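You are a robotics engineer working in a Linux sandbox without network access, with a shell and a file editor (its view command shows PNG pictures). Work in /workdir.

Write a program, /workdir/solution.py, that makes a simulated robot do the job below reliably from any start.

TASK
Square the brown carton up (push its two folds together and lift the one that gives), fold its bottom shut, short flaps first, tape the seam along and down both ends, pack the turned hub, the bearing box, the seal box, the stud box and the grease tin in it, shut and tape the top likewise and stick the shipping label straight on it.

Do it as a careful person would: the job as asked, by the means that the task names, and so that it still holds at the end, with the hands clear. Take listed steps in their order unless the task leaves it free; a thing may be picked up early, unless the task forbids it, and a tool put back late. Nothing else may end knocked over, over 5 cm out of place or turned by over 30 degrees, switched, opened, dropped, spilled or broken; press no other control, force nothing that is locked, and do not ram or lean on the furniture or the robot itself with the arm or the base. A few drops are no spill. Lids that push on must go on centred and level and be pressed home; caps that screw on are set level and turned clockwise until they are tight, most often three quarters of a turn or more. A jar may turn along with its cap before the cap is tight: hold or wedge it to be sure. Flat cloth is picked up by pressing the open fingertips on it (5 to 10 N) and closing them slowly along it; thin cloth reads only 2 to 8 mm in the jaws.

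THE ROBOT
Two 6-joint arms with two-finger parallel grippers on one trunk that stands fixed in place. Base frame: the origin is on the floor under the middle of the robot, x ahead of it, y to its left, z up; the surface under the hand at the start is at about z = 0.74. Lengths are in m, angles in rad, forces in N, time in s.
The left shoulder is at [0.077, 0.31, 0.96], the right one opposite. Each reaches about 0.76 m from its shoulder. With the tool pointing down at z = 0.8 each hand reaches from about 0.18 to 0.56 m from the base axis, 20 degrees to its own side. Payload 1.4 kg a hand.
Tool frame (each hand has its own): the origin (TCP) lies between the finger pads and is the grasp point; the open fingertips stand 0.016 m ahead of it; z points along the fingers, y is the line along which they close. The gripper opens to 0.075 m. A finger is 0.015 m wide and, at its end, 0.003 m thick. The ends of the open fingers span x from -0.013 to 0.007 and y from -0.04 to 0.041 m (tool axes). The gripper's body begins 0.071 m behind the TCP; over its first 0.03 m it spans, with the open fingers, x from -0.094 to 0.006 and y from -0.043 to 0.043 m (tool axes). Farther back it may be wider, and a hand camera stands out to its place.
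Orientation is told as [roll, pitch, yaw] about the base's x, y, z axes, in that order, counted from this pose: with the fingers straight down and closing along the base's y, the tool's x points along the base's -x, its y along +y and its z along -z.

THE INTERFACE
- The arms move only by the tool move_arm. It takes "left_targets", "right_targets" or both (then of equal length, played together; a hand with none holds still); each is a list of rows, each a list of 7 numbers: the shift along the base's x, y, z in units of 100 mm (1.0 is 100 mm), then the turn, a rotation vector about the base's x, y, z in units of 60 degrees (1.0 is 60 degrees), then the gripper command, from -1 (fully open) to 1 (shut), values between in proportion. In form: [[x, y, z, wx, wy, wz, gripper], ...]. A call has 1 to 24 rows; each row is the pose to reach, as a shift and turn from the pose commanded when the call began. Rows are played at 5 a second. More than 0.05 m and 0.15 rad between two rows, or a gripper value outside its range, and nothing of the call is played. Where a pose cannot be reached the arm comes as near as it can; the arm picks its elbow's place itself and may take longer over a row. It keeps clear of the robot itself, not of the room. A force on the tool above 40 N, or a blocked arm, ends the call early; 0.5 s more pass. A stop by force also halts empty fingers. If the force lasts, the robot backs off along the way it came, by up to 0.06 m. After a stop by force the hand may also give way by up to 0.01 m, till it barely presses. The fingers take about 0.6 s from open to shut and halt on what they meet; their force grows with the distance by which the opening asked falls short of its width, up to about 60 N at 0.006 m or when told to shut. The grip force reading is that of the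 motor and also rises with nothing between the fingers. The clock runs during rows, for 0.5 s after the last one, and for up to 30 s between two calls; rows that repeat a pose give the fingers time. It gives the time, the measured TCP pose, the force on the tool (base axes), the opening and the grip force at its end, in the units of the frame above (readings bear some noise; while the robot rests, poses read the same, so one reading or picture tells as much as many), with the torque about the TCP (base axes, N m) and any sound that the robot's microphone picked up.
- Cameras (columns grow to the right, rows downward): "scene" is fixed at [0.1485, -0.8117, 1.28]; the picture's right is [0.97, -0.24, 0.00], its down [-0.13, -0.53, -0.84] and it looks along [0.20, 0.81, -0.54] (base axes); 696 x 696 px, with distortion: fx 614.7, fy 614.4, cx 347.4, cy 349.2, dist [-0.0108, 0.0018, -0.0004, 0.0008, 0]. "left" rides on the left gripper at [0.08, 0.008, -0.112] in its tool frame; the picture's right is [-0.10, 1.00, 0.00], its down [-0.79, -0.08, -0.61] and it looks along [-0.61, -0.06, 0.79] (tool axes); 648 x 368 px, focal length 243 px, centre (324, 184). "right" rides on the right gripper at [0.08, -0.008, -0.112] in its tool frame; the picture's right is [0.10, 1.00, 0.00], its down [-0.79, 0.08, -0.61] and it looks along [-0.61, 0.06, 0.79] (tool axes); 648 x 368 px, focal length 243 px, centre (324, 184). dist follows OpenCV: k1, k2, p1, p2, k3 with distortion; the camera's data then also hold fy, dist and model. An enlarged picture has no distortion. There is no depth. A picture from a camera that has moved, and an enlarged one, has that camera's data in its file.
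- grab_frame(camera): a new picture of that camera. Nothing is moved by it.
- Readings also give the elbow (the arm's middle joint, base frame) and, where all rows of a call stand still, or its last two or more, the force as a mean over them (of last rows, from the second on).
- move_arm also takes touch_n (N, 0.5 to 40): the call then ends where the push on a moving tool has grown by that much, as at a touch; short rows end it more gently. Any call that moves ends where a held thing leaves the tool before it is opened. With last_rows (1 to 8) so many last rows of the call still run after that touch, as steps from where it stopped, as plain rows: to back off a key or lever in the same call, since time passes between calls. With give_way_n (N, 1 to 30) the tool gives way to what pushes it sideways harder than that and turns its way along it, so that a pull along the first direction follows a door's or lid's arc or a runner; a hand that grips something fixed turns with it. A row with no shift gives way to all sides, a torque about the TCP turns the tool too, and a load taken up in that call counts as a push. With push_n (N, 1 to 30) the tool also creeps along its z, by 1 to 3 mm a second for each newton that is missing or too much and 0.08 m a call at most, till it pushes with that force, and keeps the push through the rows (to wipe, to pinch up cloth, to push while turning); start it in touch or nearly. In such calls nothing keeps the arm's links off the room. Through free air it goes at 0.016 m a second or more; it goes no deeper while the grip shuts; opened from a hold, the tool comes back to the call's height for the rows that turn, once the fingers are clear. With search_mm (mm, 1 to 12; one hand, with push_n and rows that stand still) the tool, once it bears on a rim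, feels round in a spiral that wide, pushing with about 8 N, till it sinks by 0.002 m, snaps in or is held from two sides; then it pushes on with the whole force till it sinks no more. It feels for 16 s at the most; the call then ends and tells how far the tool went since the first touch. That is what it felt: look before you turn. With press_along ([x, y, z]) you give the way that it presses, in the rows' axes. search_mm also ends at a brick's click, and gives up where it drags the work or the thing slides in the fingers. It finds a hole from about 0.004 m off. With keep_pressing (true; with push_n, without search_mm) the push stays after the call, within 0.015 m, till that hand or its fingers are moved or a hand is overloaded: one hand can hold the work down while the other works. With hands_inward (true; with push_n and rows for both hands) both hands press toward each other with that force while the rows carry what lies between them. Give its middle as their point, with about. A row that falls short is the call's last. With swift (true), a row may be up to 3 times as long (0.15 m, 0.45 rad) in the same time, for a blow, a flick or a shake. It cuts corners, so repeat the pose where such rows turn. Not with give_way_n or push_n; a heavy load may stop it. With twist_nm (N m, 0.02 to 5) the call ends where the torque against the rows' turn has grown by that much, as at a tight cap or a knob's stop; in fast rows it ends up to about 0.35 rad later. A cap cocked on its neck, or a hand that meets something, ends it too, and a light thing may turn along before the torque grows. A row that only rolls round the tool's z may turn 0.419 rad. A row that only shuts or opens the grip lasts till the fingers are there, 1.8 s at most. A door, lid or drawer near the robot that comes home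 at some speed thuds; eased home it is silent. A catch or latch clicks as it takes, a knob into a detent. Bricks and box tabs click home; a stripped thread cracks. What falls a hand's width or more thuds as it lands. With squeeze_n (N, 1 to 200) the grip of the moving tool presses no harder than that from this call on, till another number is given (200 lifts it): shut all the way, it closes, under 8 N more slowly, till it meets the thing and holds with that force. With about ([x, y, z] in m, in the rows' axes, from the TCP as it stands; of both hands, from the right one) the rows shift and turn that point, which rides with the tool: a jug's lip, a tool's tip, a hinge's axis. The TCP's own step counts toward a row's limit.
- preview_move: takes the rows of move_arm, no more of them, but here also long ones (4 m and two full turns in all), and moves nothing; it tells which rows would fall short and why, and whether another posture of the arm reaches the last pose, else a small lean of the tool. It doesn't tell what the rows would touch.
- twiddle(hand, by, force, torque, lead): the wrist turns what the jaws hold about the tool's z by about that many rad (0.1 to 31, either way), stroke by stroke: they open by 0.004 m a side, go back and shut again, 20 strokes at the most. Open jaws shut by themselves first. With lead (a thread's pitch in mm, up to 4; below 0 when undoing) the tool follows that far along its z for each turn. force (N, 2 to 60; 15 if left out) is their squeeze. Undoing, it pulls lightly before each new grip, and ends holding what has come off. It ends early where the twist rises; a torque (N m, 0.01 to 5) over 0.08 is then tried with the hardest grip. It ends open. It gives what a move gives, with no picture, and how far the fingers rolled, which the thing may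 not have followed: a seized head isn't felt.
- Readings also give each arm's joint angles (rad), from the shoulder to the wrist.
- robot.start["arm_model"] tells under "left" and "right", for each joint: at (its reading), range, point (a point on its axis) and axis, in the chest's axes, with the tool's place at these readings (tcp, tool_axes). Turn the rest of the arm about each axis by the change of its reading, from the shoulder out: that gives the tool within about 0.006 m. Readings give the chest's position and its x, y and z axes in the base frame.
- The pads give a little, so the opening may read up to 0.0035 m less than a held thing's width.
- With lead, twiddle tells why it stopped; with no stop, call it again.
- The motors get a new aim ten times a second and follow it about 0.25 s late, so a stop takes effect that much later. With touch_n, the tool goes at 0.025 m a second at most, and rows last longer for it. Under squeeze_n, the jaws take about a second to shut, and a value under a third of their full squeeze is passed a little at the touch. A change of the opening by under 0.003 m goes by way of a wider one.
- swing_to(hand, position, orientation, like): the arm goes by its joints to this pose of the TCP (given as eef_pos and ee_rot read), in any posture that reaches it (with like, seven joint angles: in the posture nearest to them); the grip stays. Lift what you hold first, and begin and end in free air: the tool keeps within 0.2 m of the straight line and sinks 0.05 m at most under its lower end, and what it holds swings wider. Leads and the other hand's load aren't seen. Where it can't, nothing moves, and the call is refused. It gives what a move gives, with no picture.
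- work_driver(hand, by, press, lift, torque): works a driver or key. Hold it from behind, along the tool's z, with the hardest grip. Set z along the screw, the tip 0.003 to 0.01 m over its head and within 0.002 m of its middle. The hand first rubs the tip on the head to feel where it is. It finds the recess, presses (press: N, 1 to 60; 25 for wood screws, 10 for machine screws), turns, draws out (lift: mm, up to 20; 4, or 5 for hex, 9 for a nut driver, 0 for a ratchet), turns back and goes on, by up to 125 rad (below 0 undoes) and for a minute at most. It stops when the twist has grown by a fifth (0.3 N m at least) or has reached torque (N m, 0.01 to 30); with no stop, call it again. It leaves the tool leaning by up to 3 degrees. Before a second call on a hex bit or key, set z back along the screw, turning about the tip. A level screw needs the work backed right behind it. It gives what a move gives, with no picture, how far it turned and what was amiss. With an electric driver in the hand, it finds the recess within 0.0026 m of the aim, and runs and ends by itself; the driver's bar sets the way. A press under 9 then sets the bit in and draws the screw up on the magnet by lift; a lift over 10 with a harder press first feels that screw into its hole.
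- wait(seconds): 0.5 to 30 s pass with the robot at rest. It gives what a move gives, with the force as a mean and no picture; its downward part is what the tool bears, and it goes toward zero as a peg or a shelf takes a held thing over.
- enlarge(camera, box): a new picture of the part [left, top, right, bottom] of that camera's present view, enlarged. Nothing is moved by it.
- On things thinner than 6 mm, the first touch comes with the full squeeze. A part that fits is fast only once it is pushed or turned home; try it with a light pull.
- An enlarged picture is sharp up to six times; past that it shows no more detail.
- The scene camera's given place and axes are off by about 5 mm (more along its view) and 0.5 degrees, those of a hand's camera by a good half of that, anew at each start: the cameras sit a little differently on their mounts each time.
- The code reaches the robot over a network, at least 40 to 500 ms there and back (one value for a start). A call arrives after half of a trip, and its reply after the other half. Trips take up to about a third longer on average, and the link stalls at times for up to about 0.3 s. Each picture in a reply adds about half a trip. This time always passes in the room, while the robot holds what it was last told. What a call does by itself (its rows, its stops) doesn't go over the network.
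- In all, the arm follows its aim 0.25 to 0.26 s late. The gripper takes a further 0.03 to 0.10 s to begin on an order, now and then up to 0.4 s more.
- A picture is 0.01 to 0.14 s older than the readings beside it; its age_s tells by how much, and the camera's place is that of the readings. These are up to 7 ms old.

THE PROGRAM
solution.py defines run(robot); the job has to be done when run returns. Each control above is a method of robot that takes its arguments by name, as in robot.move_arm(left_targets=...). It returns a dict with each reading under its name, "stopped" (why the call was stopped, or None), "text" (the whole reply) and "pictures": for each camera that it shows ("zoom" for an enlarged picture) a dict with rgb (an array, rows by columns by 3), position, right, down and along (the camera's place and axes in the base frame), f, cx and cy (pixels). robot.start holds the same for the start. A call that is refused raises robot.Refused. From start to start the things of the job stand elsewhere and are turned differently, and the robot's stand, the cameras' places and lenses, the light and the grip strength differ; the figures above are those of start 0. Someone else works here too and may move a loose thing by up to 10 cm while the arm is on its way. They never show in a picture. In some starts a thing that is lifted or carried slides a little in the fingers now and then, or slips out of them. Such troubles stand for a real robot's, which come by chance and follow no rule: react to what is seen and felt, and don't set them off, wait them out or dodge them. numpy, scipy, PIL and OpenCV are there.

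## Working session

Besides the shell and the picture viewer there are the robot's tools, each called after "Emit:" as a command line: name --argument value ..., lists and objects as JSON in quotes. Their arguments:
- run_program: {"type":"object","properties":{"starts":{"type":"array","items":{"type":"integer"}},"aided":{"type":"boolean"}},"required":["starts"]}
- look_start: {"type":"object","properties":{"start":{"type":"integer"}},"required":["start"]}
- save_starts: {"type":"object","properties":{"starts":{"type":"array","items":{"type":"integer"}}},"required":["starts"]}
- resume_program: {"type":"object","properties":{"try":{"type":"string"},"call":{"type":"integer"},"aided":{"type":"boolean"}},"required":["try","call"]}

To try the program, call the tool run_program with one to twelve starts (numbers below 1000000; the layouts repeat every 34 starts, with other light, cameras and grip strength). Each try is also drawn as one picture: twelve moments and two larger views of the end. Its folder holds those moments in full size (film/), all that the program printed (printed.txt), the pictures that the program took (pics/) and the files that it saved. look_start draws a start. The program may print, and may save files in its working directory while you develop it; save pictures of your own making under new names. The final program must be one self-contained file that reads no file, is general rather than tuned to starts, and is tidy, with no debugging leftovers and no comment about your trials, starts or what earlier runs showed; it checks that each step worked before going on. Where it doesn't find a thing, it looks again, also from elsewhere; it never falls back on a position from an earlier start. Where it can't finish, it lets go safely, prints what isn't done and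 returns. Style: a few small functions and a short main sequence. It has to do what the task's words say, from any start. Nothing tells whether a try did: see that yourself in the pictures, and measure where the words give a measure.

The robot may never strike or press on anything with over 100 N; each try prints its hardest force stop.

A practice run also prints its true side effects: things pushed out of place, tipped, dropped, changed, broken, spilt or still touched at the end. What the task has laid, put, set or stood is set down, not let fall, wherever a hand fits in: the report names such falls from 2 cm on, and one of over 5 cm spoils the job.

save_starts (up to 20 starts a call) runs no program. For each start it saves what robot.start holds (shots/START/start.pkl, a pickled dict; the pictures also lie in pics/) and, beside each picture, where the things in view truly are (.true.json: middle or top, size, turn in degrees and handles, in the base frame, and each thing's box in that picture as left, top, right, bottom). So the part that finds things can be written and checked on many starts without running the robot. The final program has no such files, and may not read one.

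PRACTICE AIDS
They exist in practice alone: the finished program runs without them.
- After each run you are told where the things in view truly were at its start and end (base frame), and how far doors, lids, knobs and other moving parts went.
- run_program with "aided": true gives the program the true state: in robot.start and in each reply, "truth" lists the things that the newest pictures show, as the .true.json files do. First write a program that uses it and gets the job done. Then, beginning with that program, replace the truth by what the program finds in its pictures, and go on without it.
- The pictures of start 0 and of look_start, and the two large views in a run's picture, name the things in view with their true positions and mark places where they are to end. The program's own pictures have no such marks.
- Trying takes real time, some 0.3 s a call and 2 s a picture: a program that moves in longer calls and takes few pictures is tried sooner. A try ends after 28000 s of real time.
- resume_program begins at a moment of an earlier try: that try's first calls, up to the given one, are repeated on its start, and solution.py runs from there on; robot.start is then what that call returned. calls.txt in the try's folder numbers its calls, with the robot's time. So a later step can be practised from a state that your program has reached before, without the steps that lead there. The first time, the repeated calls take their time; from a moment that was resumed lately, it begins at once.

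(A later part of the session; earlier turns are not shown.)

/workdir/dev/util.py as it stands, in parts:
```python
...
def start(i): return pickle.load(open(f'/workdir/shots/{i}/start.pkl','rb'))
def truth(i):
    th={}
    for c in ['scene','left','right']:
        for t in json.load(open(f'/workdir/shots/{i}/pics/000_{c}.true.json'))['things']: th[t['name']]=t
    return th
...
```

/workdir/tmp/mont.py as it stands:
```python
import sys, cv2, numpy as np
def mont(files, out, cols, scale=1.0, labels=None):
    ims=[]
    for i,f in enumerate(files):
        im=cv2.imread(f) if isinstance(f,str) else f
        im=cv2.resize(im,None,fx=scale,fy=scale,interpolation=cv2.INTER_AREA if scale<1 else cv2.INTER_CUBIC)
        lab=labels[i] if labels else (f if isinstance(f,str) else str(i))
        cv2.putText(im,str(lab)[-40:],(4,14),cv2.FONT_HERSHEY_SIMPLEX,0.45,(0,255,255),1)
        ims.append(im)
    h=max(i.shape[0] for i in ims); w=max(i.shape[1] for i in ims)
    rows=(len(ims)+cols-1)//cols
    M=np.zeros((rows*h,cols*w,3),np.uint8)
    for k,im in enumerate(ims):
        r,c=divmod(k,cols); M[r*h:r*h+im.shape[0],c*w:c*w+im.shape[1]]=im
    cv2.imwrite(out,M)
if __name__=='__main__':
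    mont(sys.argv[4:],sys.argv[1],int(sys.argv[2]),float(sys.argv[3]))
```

```bash
cd /workdir; ls; wc -l dev/*.py
```

```text
__pycache__
dev
last.sh
mk.sh
pics
runs
shots
solution.py
start0
tmp
SQUARING WORKS (runs/012_start7): left shut tip facing(0,30,-90) 7mm over table, advance against flap edge, press 10 N on front-flap lip (z after press ~= table reading if on lip, +8mm if on top); right shut tip facing(45,20) pushes fold 3-4 N and lifts by friction on arc r=.15.
Gun weighs ~4.2 N (sags arm 40 mm), grip at u=-.055 w21.7 holds. start_no() in dbg lets one run_program call run several variants (start+34k = same layout).
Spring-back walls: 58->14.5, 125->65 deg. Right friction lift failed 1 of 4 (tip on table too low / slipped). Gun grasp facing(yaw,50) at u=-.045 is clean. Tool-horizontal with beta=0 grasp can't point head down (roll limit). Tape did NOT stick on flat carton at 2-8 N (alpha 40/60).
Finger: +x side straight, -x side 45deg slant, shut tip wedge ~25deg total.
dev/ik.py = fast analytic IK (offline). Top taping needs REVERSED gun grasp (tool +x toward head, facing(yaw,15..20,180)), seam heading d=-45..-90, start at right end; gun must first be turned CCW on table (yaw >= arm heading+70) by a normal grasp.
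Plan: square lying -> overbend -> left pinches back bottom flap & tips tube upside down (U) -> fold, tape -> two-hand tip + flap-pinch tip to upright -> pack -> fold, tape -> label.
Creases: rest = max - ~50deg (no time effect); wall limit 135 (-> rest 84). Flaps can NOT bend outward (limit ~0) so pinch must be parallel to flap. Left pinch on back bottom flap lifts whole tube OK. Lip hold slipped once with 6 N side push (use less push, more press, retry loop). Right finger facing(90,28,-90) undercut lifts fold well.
  126 dev/core.py
   42 dev/dbg.py
   76 dev/e.py
   32 dev/exp1.py
   19 dev/ik.py
   84 dev/rig.py
   18 dev/util.py
  397 total
```

```bash
cd /workdir; cat dev/core.py dev/rig.py dev/dbg.py
```

```text
import numpy as np
import cv2
from scipy.spatial.transform import Rotation as Rot

TABLE = 0.74
DOWN = np.diag([-1.0, 1.0, -1.0])
X, Y, Z = np.eye(3)
OPEN, SHUT = -1.0, 1.0
STIFFNESS = np.array([80.0, 80.0, 80.0, 10.0, 10.0, 10.0])


def vec(*a):
    return np.array(a, float)


def unit(v):
    return np.asarray(v, float) / np.linalg.norm(v)


def turn(axis, degrees):
    return Rot.from_rotvec(unit(axis) * np.radians(degrees)).as_matrix()


def rotvec(matrix):
    return Rot.from_matrix(matrix).as_rotvec()


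def facing(heading, lean, roll=0.0):
    """Tool axes: fingers leaning from straight down toward a heading, rolled about themselves (degrees)."""
    return turn(Z, heading) @ turn(Y, -lean) @ turn(Z, roll) @ DOWN


def jaws(width):
    """Gripper command for an opening in metres."""
    return float(np.clip(1 - 2 * width / 0.075, -1, 1))


class Arm:
    """One arm: its readings, the pose last commanded and its kinematics."""

    def __init__(self, name, start):
        self.name = name
        model = start['arm_model'][name]
        real = [0, 1, 3, 4, 5, 6]
        chest, axes = vec(*start['chest position']), np.array(start['chest axes']).T
        self.zero = np.array(model['at'])[real]
        self.limits = np.array(model['range'])[real]
        self.points = np.array(model['point'])[real] @ axes.T + chest
        self.axes = np.array([unit(a) for a in np.array(model['axis'])[real] @ axes.T])
        self.home = (axes @ model['tcp'] + chest,
                     Rot.from_matrix(axes @ np.array(model['tool_axes']).T).as_matrix())
        self.read(start)
        self.aim_p, self.aim_R, self.grip = self.p.copy(), self.R.copy(), jaws(self.width)

    def read(self, reply):
        get = lambda key: np.array(reply[self.name + '_' + key], float)
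        self.p = get('eef_pos')
        self.R = Rot.from_euler('xyz', get('ee_rot')).as_matrix() @ DOWN
        self.force, self.width = get('force'), float(get('width'))
        self.q = get('joint angles')[[0, 1, 3, 4, 5, 6]]

    def chain(self, q):
        """Tool pose, and each joint's point and axis, at these joint angles."""
        R, t, points, axes = np.eye(3), np.zeros(3), [], []
        for point, axis, angle in zip(self.points, self.axes, q - self.zero):
            points.append(R @ point + t)
            axes.append(R @ axis)
            step = cv2.Rodrigues(axis * angle)[0]
            t = t + R @ (point - step @ point)
            R = R @ step
        return R @ self.home[0] + t, R @ self.home[1], np.array(points), np.array(axes)

    def solve(self, p, R, q=None):
        """Joint angles nearest to q for a pose, and by how much they miss it (m)."""
        q = (self.q if q is None else q).copy()
        for _ in range(60):
            at, facing, points, axes = self.chain(q)
            error = np.r_[p - at, 0.2 * cv2.Rodrigues(R @ facing.T)[0].ravel()]
            if np.linalg.norm(error) < 1e-4:
                break
            J = np.c_[np.cross(axes, at - points), 0.2 * axes].T
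            step = np.linalg.solve(J.T @ J + 1e-4 * np.eye(6), J.T @ error)
            q = np.clip(q + step / max(1, np.abs(step).max() / 0.4), *self.limits.T)
        return q, float(np.linalg.norm(error))

    def bearing(self, p, R, force, at=None):
        """The pose to command so that the soft joints, standing at (p, R), push with this force."""
        q = self.solve(p, R)[0]
        here, facing, points, axes = self.chain(q)
        torque = np.cross(axes, (p if at is None else at) - points) @ force
        there, turned = self.chain(np.clip(q + torque / STIFFNESS, *self.limits.T))[:2]
        return p + there - here, turned @ facing.T @ R


class Camera:
    """A picture with the place of the camera that took it."""

    def __init__(self, picture):
        self.rgb = np.asarray(picture['rgb'])
        self.at = np.array(picture['position'], float)
        axes = np.array([picture[k] for k in ('right', 'down', 'along')], float).T
        self.R = Rot.from_matrix(axes).as_matrix()
        self.K = np.array([[picture['f'], 0, picture['cx']],
                           [0, picture.get('fy', picture['f']), picture['cy']], [0, 0, 1.0]])
        self.dist = np.array(picture.get('dist', np.zeros(5)), float)

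    def project(self, points):
        points = np.asarray(points, float)
        c = (points.reshape(-1, 3) - self.at) @ self.R
        x, y = (c[:, :2] / np.maximum(c[:, 2:], 1e-4)).T
        k1, k2, p1, p2, k3 = self.dist
        r2 = np.minimum(x * x + y * y, 4.0)
        gain = 1 + r2 * (k1 + r2 * (k2 + r2 * k3))
        u = x * gain + 2 * p1 * x * y + p2 * (r2 + 2 * x * x)
        v = y * gain + p1 * (r2 + 2 * y * y) + 2 * p2 * x * y
        uv = np.c_[u, v] * np.diag(self.K)[:2] + self.K[:2, 2] - 0.5
        return uv.reshape(points.shape[:-1] + (2,))

    def rays(self, pixels):
        pixels = np.asarray(pixels, float).reshape(-1, 1, 2) + 0.5
        flat = cv2.undistortPoints(pixels, self.K, self.dist).reshape(-1, 2)
        return np.c_[flat, np.ones(len(flat))] @ self.R.T

    def on_plane(self, pixels, z):
        rays = self.rays(pixels)
        return self.at + rays * ((z - self.at[2]) / rays[:, 2])[:, None]


def blend(a, b, share):
    """The pose that share of the way from pose a to pose b."""
    return (a[0] + share * (b[0] - a[0]),
            Rot.from_rotvec(share * rotvec(b[1] @ a[1].T)).as_matrix() @ a[1])


class Rig:
    """Both arms and the cameras."""

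    def __init__(self, robot):
        self.robot = robot
        self.left, self.right = Arm('left', robot.start), Arm('right', robot.start)
        self.arms = (self.left, self.right)
        self.reply = robot.start

    def note(self, reply):
        self.reply = reply
        for arm in self.arms:
            arm.read(reply)
        return reply

    def look(self, camera):
        return Camera(self.robot.grab_frame(camera=camera)['pictures'][camera])

    def zoom(self, camera, box):
        return Camera(self.robot.enlarge(camera=camera, box=[int(v) for v in box])['pictures']['zoom'])

    def rows(self, steps, **options):
        """Play rows of (place, axes, grip) for one or both arms; tells why it stopped, if it did."""
        count = len(next(iter(steps.values())))
        for first in range(0, count, 24):
            targets = {arm.name + '_targets': [
                [*((p - arm.aim_p) * 10).tolist(), *(rotvec(R @ arm.aim_R.T) / np.radians(60)).tolist(), grip]
                for p, R, grip in part[first:first + 24]] for arm, part in steps.items()}
            reply = self.note(self.robot.move_arm(**targets, **options))
            for arm, part in steps.items():
                arm.aim_p, arm.aim_R, arm.grip = part[first:first + 24][-1]
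                short = any(key.startswith(arm.name + ' hand') and 'reach' in key for key in reply)
                self.trace(arm, reply, count)
                if reply['stopped'] or short:
                    arm.aim_p, arm.aim_R = arm.p.copy(), arm.R.copy()
            if reply['stopped']:
                return reply['stopped']
        return None

    def trace(self, arm, reply, count): pass  # DEV

    def follow(self, paths, speed=0.2, spin=0.7, hold=0, **options):
        """Move arms together through equally many poses (place, axes[, grip]) each."""
        steps = {arm: [] for arm in paths}
        last = {arm: (arm.aim_p, arm.aim_R, arm.grip) for arm in paths}
        for poses in zip(*paths.values()):
            legs = dict(zip(paths, poses))
            count = max(int(np.ceil(max(np.linalg.norm(to[0] - last[arm][0]) * 5 / speed,
                                        np.linalg.norm(rotvec(to[1] @ last[arm][1].T)) * 5 / spin, 0.5)))
                        for arm, to in legs.items())
            for arm, to in legs.items():
                grip = to[2] if len(to) > 2 else last[arm][2]
                steps[arm] += [(*blend(last[arm], to, (k + 1) / count), grip) for k in range(count)]
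                last[arm] = steps[arm][-1]
        for arm in steps:
            steps[arm] += [last[arm]] * hold
        return self.rows(steps, **options)

    def go(self, arm, p=None, R=None, grip=None, **options):
        return self.follow({arm: [(arm.aim_p if p is None else p, arm.aim_R if R is None else R,
                                   arm.grip if grip is None else grip)]}, **options)

    def shift(self, arm, by, **options):
        return self.go(arm, arm.aim_p + by, **options)

    def settle(self, *arms, within=0.0015, tries=3):
        """Take out sag and friction, so that arms in free air stand where they were sent."""
        for _ in range(tries):
            off = [arm for arm in arms if np.linalg.norm(arm.aim_p - arm.p) > within
                   or np.linalg.norm(rotvec(arm.aim_R @ arm.R.T)) > 0.025]
            if not off:
                return
            wanted = {arm: [(arm.aim_p, arm.aim_R)] for arm in off}
            for arm in off:
                arm.aim_p, arm.aim_R = arm.p.copy(), arm.R.copy()
            self.follow(wanted)


# ---- development only ----
import os, time, json, pickle
np.set_printoptions(precision=3, suppress=True, linewidth=200)
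VERBOSE = True
_log = open('trace.txt', 'a')
def log(*a):
    print(*a, file=_log, flush=True)
def _trace(self, arm, reply, count):
    extra = [k + ':' + str(reply[k])[:80] for k in reply if not k.startswith(('left_', 'right_', 'chest')) and k not in ('truth', 'pictures', 'text', 'time', 'stopped') and 'joints allow' not in k]
    f = lambda v, k=1: ','.join('%d' % round(x * k) for x in v)
    log(arm.name[0].upper(), 't%.0f' % reply['time'], 'p', f(arm.p, 1000), 'e', f(arm.p - arm.aim_p, 1000),
        'd', f(np.degrees(rotvec(arm.R @ arm.aim_R.T))), 'F', f(arm.force), 'w%.1f' % (1000 * arm.width), reply['stopped'] or '', *extra)
Rig.trace = _trace
def things(rig, *cams):
    out = {}
    for c in cams or ('scene',):
        r = rig.robot.grab_frame(camera=c)
        for t in r.get('truth', []):
            out[t['name'].replace('brown carton ', '')] = t
    return out
def last_pic():
    import glob
    return os.path.basename(max(glob.glob('pics/*.png') or ['-']))[:3]
def state(rig, tag='', *cams):
    t = things(rig, *cams)
    c = t.get('brown carton', {})
    log('##', last_pic(), tag, 'front', c.get('centre'), 'yaw', c.get('yaw'), 'tilt', c.get('tilt'), ' '.join('%s=%s' % (''.join(w[0] for w in k.split()), v['now']) for k, v in sorted(t.items()) if 'now' in v))
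    return t
def zoom_at(rig, name, cam, p, size):
    uv = cam.project(p); r = size / 2 * cam.K[0, 0] / np.linalg.norm(p - cam.at)
    h, w = cam.rgb.shape[:2]; rx = r * w / h
    x0 = int(np.clip(uv[0] - rx, 0, max(0, w - 2 * rx))); y0 = int(np.clip(uv[1] - r, 0, max(0, h - 2 * r)))
    return rig.zoom(name, [x0, y0, min(w, x0 + 2 * rx), min(h, y0 + 2 * r)])
def start_no():
    return int(os.getcwd().rsplit('start', 1)[1].split('_')[0])
def view(rig, tag, p, size=0.4, cam='scene'):
    t = state(rig, tag, cam)
    c = Camera(rig.robot.start['pictures']['scene']) if cam == 'scene' else rig.look(cam)
    zoom_at(rig, cam, c, p, size)
    return t
```

```bash
cd /workdir; cat dev/e.py; cat mk.sh last.sh; cat dev/ik.py
```

```text
def tip(p,R): return p-0.016*R[:,2]
def lip(rig):
    L=rig.left
    RL=facing(0,30,-90); pl=vec(0.312,-0.14,0.74)
    rig.follow({L:[(tip(pl+Z*0.15,RL),RL,SHUT),(tip(pl+Z*0.025,RL),RL)]})
    rig.shift(L,-0.035*Z,speed=0.03); z0=L.p[2]; log('table',L.p+0.016*RL[:,2])
    for k in range(3):
        rig.go(L,vec(L.p[0]-0.015*(k>0),L.p[1],z0+0.02)); rig.go(L,vec(*L.p[:2],z0+0.003),speed=0.03)
        p=L.p.copy(); p[2]=z0+0.005; p[0]+=0.03
        rig.go(L,p,speed=0.03)
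        p=L.p.copy(); p[2]=z0+0.002
        rig.follow({L:[L.bearing(p,RL,-10*Z,p+0.016*RL[:,2])]},speed=0.03,spin=0.15)
        if L.p[2]<z0+0.004: break
    return state(rig,'press')
def A(rig,top,dwell):
    L,Rr=rig.left,rig.right
    RR=facing(90,28,-90)
    off=0.016*RR[:,2]
    pr=vec(0.425,-0.40,0.741)
    rig.go(Rr,pr+Z*0.12-off,RR,SHUT)
    t=lip(rig); c=vec(*t['brown carton']['centre']); pr[0]+=c[0]-0.45
    rig.go(Rr,pr+Z*0.015-off); rig.settle(Rr)
    def to(ps,f=vec(0,0,0),R=RR,**k): rig.follow({Rr:[Rr.bearing(p-0.016*R[:,2],R,f,p) for p in ps]},speed=0.08,spin=0.3)
    to([pr],-1*Z); to([pr+0.022*Y],3*Y-1*Z)
    y0=(Rr.p+off)[1]
    arc=lambda a,r=0.15: vec(pr[0],y0+0.15-r*np.cos(np.radians(a)),0.738+r*np.sin(np.radians(a)))
    to([arc(a) for a in range(5,66,5)],3*Y+Z); state(rig,'65')
    to([arc(a,0.14) for a in range(70,top+1,5)],2*Y); state(rig,str(top))
    rig.robot.wait(seconds=dwell)
    to([arc(a,0.14) for a in range(top,54,-5)]); to([arc(60,0.15)-0.04*Y]); t=state(rig,'free')
    if t['right wall']['now']<50: return
    rig.follow({L:[(L.p+vec(-.01,0,.02),facing(0,30,-90)),(vec(.3,-.1,.9),facing(-40,70,-90),OPEN)],Rr:[(vec(.4,-.42,.9),RR),(vec(.35,-.42,.95),facing(0,20))]})
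    t=state(rig,'hands off'); h=vec(*t['back bottom flap']['pivot']); c=vec(*t['brown carton']['centre']); e2=-turn(Z,t['brown carton']['yaw'])@X; e1=np.cross(e2,Z)
    g=h-0.052*e1+0.02*e2; R=facing(-40,72,-90)
    rig.go(L,g-0.06*R[:,2],R); rig.go(L,g); rig.settle(L); rig.go(L,grip=SHUT,hold=3); view(rig,'pinch',vec(.4,-.15,.85),.5)
    piv=c+0.12*e1; piv[2]=0.74
    path=[]
    for a in range(10,91,10):
        T=turn(e2,a); path.append((piv+T@(g-piv)-0.22*e1*min(1,a/50)+0.003*Z,T@R))
    rig.follow({L:path[:5]},speed=0.12); view(rig,'50',vec(.4,-.15,.85),.5)
    rig.follow({L:path[5:]},speed=0.12); t=view(rig,'90',vec(.4,-.15,.85),.5)
    h=vec(*t['right bottom flap']['pivot']); ax=vec(*t['right bottom flap']['axis']); log(t['right bottom flap'])
    n=unit(np.cross(ax,Z)); n*=np.sign(n[1]); R=facing(50,25)
    arc=lambda a,r=0.055: h+r*(np.cos(np.radians(a))*Z+np.sin(np.radians(a))*n)-0.02*X
    to([arc(-30)+0.05*Z,arc(-30)],R=R); lo=-30
    for top in (45,90,120):
        to([arc(a) for a in range(lo,top+1,5)],R=R); state(rig,'flap %d'%top); lo=max(top-80,-20)
        to([arc(a) for a in range(top,lo-1,-10)],R=R); state(rig,'free')
    rig.robot.wait(seconds=20); view(rig,'free 20s',vec(.43,-.15,.85),.45)
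def B(rig):
    L,Rr=rig.left,rig.right
    cam=Camera(rig.robot.start['pictures']['scene'])
    r=rig.robot.preview_move(right_targets=[[*((vec(x,-.1,.86)-Rr.aim_p)*10).tolist(),*(rotvec(facing(30,90,90)@Rr.aim_R.T)/np.radians(60)).tolist(),-1] for x in (.45,.4,.35,.3)]); log(r['text'])
    u=turn(Z,10)@X; v=np.cross(Z,u); o=vec(.484,-.516,.769)
    g=o-0.045*u-0.017*v; g[2]=0.768; R=facing(10,30)
    rig.go(Rr,g+0.12*Z-0.02*u,R,OPEN); rig.go(Rr,g,speed=0.1); rig.settle(Rr)
    rig.go(Rr,grip=SHUT,hold=4)
    T=turn(Z,45); g=g-0.04*Y; rig.go(Rr,g,T@R,speed=0.08); rig.settle(Rr); u=Rr.R@R.T@u; u[2]=0; v=np.cross(Z,u); g=Rr.p.copy(); g[2]=.768
    o=g+0.045*u+0.017*v; ro=o+.1415*u-.0505*v; ro[2]=.769
    rig.go(Rr,grip=OPEN,hold=3); rig.shift(Rr,0.1*Z); R=facing(np.degrees(np.arctan2(u[1],u[0])),20,180)
    rig.follow({Rr:[(g+0.1*Z,facing(-30,0)),(g+0.1*Z,R)]},spin=0.7); rig.go(Rr,g,speed=0.1); rig.settle(Rr); rig.go(Rr,grip=SHUT,hold=4); view(rig,'rev',g,0.4); log(things(rig,'right').get('red tape gun'),o)
    G=np.c_[u,v,Z]; rel=G.T@R; rol=R.T@(ro-g); com=R.T@(o+0.03*u-g)
    def put(p,G,f=vec(0,0,0)):
        R=G@rel; t=p-R@rol; a=Rr.bearing(t,R,4.2*Z,t+R@com); b=Rr.bearing(t,R,f,p)
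        rig.follow({Rr:[(a[0]+b[0]-t,b[1]@R.T@a[1])]},speed=0.1,hold=3); log('roller',Rr.p+Rr.R@rol,np.degrees(rotvec(Rr.R@R.T)))
    put(ro+0.1*Z,G)
    work=lambda d,a: turn(Z,d)@turn(Y,a)@turn(X,90)
    rig.go(L,vec(.52,-.04,.80),facing(-60,45,0),SHUT); rig.shift(L,-0.07*Z,speed=0.05)
    p=vec(.45,-.36,.82); put(p,work(-75,60))
    for a,f in ((30,12),(90,12),(115,5),(128,5)):
        W=work(-75,a); p[2]=.79; put(p,W); p[2]=.764
        put(p,W,-f*Z); rig.robot.wait(seconds=1); p=p-0.03*turn(Z,-75)@X; put(p,W,-f*Z); zoom_at(rig,'scene',cam,p+0.03*Z,0.2)
    p=p+vec(0,0.02,.05); put(p,W); zoom_at(rig,'scene',cam,p,0.25); state(rig,'end')
def run(robot):
    rig=Rig(robot); k=start_no()//34
    [lambda:A(rig,125,15),lambda:A(rig,140,0.5),lambda:B(rig)][k]()
#!/bin/bash
# usage: mk.sh part...   (concatenates dev parts into solution.py)
cd /workdir/dev; cat core.py rig.py dbg.py "$@" > ../solution.py; python3 -m py_compile ../solution.py && date
#!/bin/bash
# last.sh [pattern] [cols] [scale]: trace of last run (or of S=<start>, or D=<dir>) + montage of its pictures to tmp/m<S>.png
cd /workdir; d=${D:-$(ls -d runs/*start${S:-*} | tail -1)}; echo $d $(date +%T); cat $d/trace.txt 2>/dev/null | grep -E "${G:-.}" | cut -c1-${W:-200} | tail -${T:-200}; tail -5 $d/printed.txt
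[ -n "$1" ] && python3 tmp/mont.py tmp/m${S:-1}.png ${2:-4} ${3:-0.6} $(ls $d/pics/*.png | grep -v /000_ | grep -E "$1" | tail -${N:-99})
exit 0
# offline vectorised analytic IK
import numpy as np
LIM=np.array([[-2.58309,3.01942],[-1.53589,2.05949],[0.03491,3.05433],[-1.53589,1.53589],[0.03491,3.10669],[-2.05949,2.05949]])
def ik(p,R,side=-1):
    p=np.asarray(p,float);R=np.asarray(R,float); x=R[...,0]; z=R[...,2]
    W=p-.1665*z-.0437*x; dx=W[...,0]-.06; dy=W[...,1]-side*.3
    q1=np.arctan2(dy,dx); r=np.hypot(dx,dy)
    e=np.stack([np.cos(q1),np.sin(q1),0*q1],-1); n=np.stack([-np.sin(q1),np.cos(q1),0*q1],-1)
    zr=(z*e).sum(-1); zn=(z*n).sum(-1); zz=z[...,2]
    pitch=np.arctan2(-zz,zr); q5=np.pi/2-np.arcsin(np.clip(zn,-1,1))
    ar=r-.0738*np.cos(pitch)-.02; az=W[...,2]-.96+.0738*np.sin(pitch)
    l1,l2=.264,.2522; D=np.hypot(ar,az); c=(D*D-l1*l1-l2*l2)/(2*l1*l2); out=np.abs(c)>1
    b=np.arccos(np.clip(c,-1,1)); up=np.arctan2(az,ar)+np.arctan2(l2*np.sin(b),l1+l2*np.cos(b))
    q2=np.pi/2-up; q3=b+.2402; q4=pitch-(q2+q3-np.pi/2)
    a5=np.sin(pitch)[...,None]*e+np.cos(pitch)[...,None]*np.array([0,0,1.]); 
    q6=np.arctan2((np.cross(a5,-x)*z).sum(-1),(a5*-x).sum(-1))
    q=np.stack([q1,q2,q3,q4,q5,q6],-1)
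    m=np.minimum(q-LIM[:,0],LIM[:,1]-q); mm=np.where(out,-1,m.min(-1))
    return q,mm,m.argmin(-1),W
```

View /workdir/start0/pics/000_scene.png

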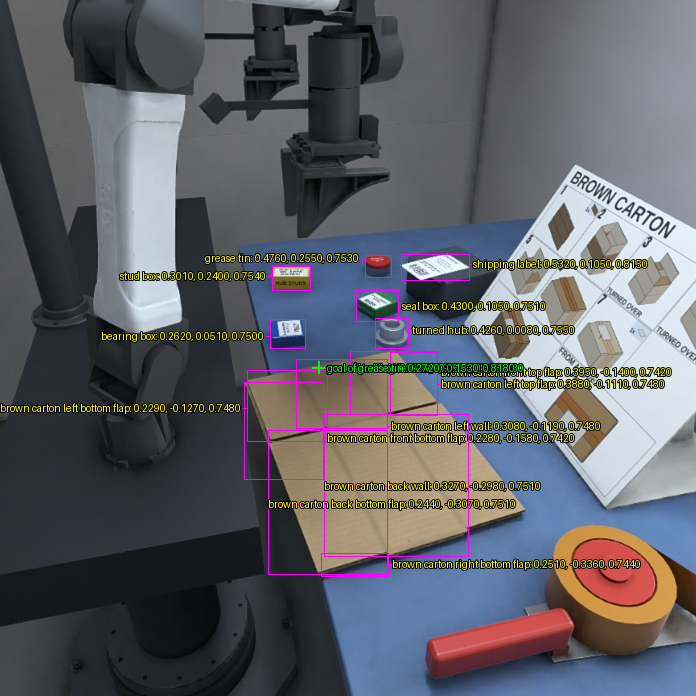

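```bash
cd /workdir; ls runs; cat dev/util.py; python3 - <<'E'
import json
for t in json.load(open('shots/7/pics/000_scene.true.json')):
    print(t)
E
```

```text
003_start7
004_start7
005_start7
006_start7
007_start7
008_start7
009_start7
010_start7
011_start7
012_start41
012_start7
012_start75
013_start7
013_start75
014_start41
014_start7
014_start75
015_start41
015_start7
015_start75
import sys,pickle,json,glob,os
sys.path.insert(0,'/workdir/dev'); sys.path.insert(0,'/workdir/tmp')
import numpy as np, cv2
from mont import mont
np.set_printoptions(precision=3,suppress=True,linewidth=160)
def loadpic(png):
    d=json.load(open(png[:-4]+'.json')); d['rgb']=cv2.imread(png)[:,:,::-1].copy(); return d
def start(i): return pickle.load(open(f'/workdir/shots/{i}/start.pkl','rb'))
def truth(i):
    th={}
    for c in ['scene','left','right']:
        for t in json.load(open(f'/workdir/shots/{i}/pics/000_{c}.true.json'))['things']: th[t['name']]=t
    return th
def topdown(cam,z=0.74,x=(0.1,0.9),y=(-0.85,0.5),res=0.002):
    xs=np.arange(x[1],x[0],-res); ys=np.arange(y[1],y[0],-res)
    P=np.stack(list(np.meshgrid(xs,ys,indexing='ij'))+[np.full((len(xs),len(ys)),z)],-1)
    uv=cam.project(P).astype(np.float32)
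    return cv2.remap(cam.rgb[:,:,::-1].copy(),uv[...,0],uv[...,1],cv2.INTER_LINEAR)
time_s
things
```

```bash
cd /workdir; python3 - <<'E'
import sys; sys.path.insert(0,'dev')
from util import *
for i in (0,5,11,23):
    s=start(i); print(s['chest position'],s['chest axes'][0], s['left_eef_pos'], s['left_ee_rot'], s['right_eef_pos'],s['right_ee_rot'])
print(start(0)['arm_model']['right'])
for k,t in truth(7).items(): print(t)
E
cat runs/015_start75/trace.txt | cut -c1-220 | tail -30
```

```text
[0.0, 0.0003, 0.96] [1.0, 0.0004, 0.0] [0.2682, 0.4568, 1.0194] [0.023, -0.003, 0.003] [0.2555, -0.0971, 1.0122] [0.017, -0.009, 0.0]
[-0.0001, 0.0, 0.96] [1.0, 0.0, 0.0] [0.2935, 0.4057, 0.9787] [0.014, 0.014, 0.0] [0.3218, -0.2286, 0.9953] [0.008, -0.003, 0.0]
[0.0001, 0.0002, 0.9601] [1.0, 0.0004, 0.0] [0.3451, 0.1943, 0.9554] [-0.009, -0.009, 0.0] [0.3197, -0.0904, 0.9556] [-0.012, 0.007, 0.005]
[0.0001, -0.0001, 0.96] [1.0, 0.0, 0.0] [0.3072, 0.13, 0.9558] [-0.007, -0.002, -0.002] [0.3009, -0.1461, 0.9832] [0.007, -0.002, -0.002]
{'at': [0.69866, 0.14957, 0.0, 1.53467, 1.43937, 1.56347, 0.69866], 'range': [[-2.58309, 3.01942], [-1.53589, 2.05949], [0.0, 0.0], [0.03491, 3.05433], [-1.53589, 1.53589], [0.03491, 3.10669], [-2.05949, 2.05949]], 'point': [[0.06, -0.3, -0.0409], [0.0753, -0.2871, 0.0], [0.0753, -0.2871, 0.0], [0.1054, -0.2618, 0.2611], [0.297, -0.1009, 0.293], [0.3283, -0.0746, 0.2197], [0.2984, -0.0994, 0.1837]], 'axis': [[0.0, 0.0, 1.0], [-0.6432, 0.7657, 0.0], [0.0, 0.0, 0.0], [-0.6432, 0.7657, 0.0], [-0.6432, 0.7657, 0.0], [-0.7656, -0.6431, -0.018], [0.009, 0.0173, -0.9998]], 'slides': [False, False, False, False, False, False, False], 'tcp': [0.2556, -0.0972, 0.0523], 'tool_axes': [[-1.0, 0.0001, -0.009], [-0.0001, 0.9999, 0.0173], [0.009, 0.0173, -0.9998]]}
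{'name': 'brown carton', 'centre': [0.45, -0.125, 0.742], 'size': [0.21, 0.091, 0.004], 'yaw': -90.0, 'tilt': 0, 'foot_top_z': [0.74, 0.743]}
{'name': 'turned hub', 'centre': [0.49, 0.199, 0.755], 'size': [0.054, 0.051, 0.03], 'yaw': 74.0, 'tilt': 0, 'foot_top_z': [0.74, 0.77], 'box': [469, 180, 507, 212]}
{'name': 'brown carton inside', 'top': [0.41, -0.125, 0.818], 'size': [0.198, 0.138], 'yaw': -90.0}
{'name': 'bearing box', 'centre': [0.346, 0.024, 0.75], 'size': [0.052, 0.052, 0.02], 'yaw': 169.0, 'tilt': 0, 'foot_top_z': [0.74, 0.76], 'box': [389, 82, 447, 133]}
{'name': 'seal box', 'centre': [0.321, 0.172, 0.751], 'size': [0.052, 0.052, 0.022], 'yaw': 34.0, 'tilt': 0, 'foot_top_z': [0.74, 0.762], 'box': [505, 67, 563, 127]}
{'name': 'stud box', 'centre': [0.478, 0.04, 0.754], 'size': [0.07, 0.042, 0.028], 'yaw': -144.0, 'tilt': 0, 'foot_top_z': [0.74, 0.768], 'box': [392, 162, 423, 201]}
{'name': 'grease tin', 'centre': [0.338, 0.253, 0.753], 'size': [0.05, 0.05, 0.026], 'yaw': -25.0, 'tilt': 0, 'foot_top_z': [0.74, 0.766], 'box': [556, 95, 613, 136]}
{'name': 'shipping label', 'centre': [0.568, 0.11, 0.815], 'size': [0.064, 0.1, 0.0], 'yaw': -90.0, 'tilt': 0, 'foot_top_z': [0.814, 0.816], 'box': [455, 233, 467, 241]}
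{'name': 'brown carton left bottom flap', 'centre': [0.37, -0.095, 0.748], 'handles': [[0.34, -0.119, 0.749]], 'moves': 'turns', 'axis': [0.0, -1.0, 0.03], 'pivot': [0.408, -0.095, 0.748], 'now': 0.0, 'shut_open': [90.0, 0.0], 'box': [272, 87, 384, 146]}
{'name': 'brown carton front bottom flap', 'centre': [0.366, -0.125, 0.742], 'handles': [[0.336, -0.091, 0.742]], 'moves': 'turns', 'axis': [0.0, 1.0, 0.0], 'pivot': [0.404, -0.125, 0.742], 'now': 0.0, 'shut_open': [90.0, 0.0], 'box': [224, 77, 384, 136]}
{'name': 'brown carton left wall', 'centre': [0.45, -0.095, 0.748], 'moves': 'turns', 'axis': [-1.0, 0.0, 0.0], 'pivot': [0.45, -0.17, 0.749], 'now': 2.0, 'shut_open': [90.0, 0.0], 'box': [273, 140, 375, 189]}
{'name': 'brown carton back bottom flap', 'centre': [0.366, -0.275, 0.751], 'handles': [[0.336, -0.309, 0.751]], 'moves': 'turns', 'axis': [0.0, -1.0, 0.0], 'pivot': [0.404, -0.275, 0.751], 'now': 0.0, 'shut_open': [90.0, 0.0], 'box': [94, 70, 270, 138]}
{'name': 'brown carton right bottom flap', 'centre': [0.37, -0.305, 0.744], 'handles': [[0.34, -0.281, 0.744]], 'moves': 'turns', 'axis': [0.0, 1.0, -0.03], 'pivot': [0.408, -0.305, 0.744], 'now': -0.0, 'shut_open': [90.0, 0.0]}
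{'name': 'brown carton back wall', 'centre': [0.45, -0.275, 0.751], 'moves': 'turns', 'axis': [-1.0, 0.0, 0.0], 'pivot': [0.45, -0.38, 0.749], 'now': 178.0, 'shut_open': [90.0, 0.0], 'box': [119, 127, 276, 188]}
{'name': 'brown carton left top flap', 'centre': [0.53, -0.095, 0.748], 'handles': [[0.56, -0.095, 0.748]], 'moves': 'turns', 'axis': [0.0, 1.0, -0.03], 'pivot': [0.492, -0.095, 0.748], 'now': 0.0, 'shut_open': [90.0, 0.0], 'box': [277, 186, 362, 220]}
{'name': 'brown carton front top flap', 'centre': [0.534, -0.125, 0.742], 'handles': [[0.564, -0.125, 0.742]], 'moves': 'turns', 'axis': [0.0, -1.0, 0.0], 'pivot': [0.496, -0.125, 0.742], 'now': 0.0, 'shut_open': [90.0, 0.0], 'box': [274, 186, 279, 216]}
right hand would fall short: row 1, 2, 3, 4 (row 1: joint 4 at its end (1 is at the shoulder); short by 0.024 m and 0.332 rad; no clear posture reaches the last pose from here; it does with the tool turned by [-0.192, 0.
R t3 p 422,-544,887 e -1,0,-1 d 0,0,0 F -1,2,0 w75.0 
R t5 p 442,-541,770 e -1,-1,2 d 0,0,0 F -2,1,0 w75.0 
R t6 p 441,-542,767 e -1,-1,-1 d 0,0,0 F 0,1,0 w75.0 
R t7 p 444,-539,768 e 1,1,0 d 0,0,0 F -1,1,0 w75.0 
R t8 p 443,-541,768 e 1,0,0 d 0,0,0 F 0,0,1 w75.0 
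R t10 p 444,-541,768 e 1,-1,0 d 0,0,0 F -2,0,1 w21.6 
R t12 p 444,-578,768 e 1,3,0 d -1,0,0 F -2,3,0 w21.6 
R t12 p 444,-581,768 e 2,0,0 d 0,0,0 F 0,2,1 w21.6 
R t13 p 444,-582,769 e 2,-1,1 d 0,0,0 F 1,1,0 w21.6 
R t14 p 443,-581,768 e 1,-1,0 d 0,0,0 F -2,3,1 w21.6 
R t16 p 440,-582,766 e -2,-1,-2 d 0,0,0 F 0,-1,0 w74.7 
R t18 p 440,-580,862 e -3,1,-6 d 1,1,0 F -3,3,0 w74.7 
R t21 p 440,-583,867 e -3,-2,-1 d -21,-6,85 F -1,0,0 w74.7  right hand out of reach, approached as far as the arm can:row 13 (row 13: joint 4 at its end (1 is at the shoulder); short by 0.001 m and 
```

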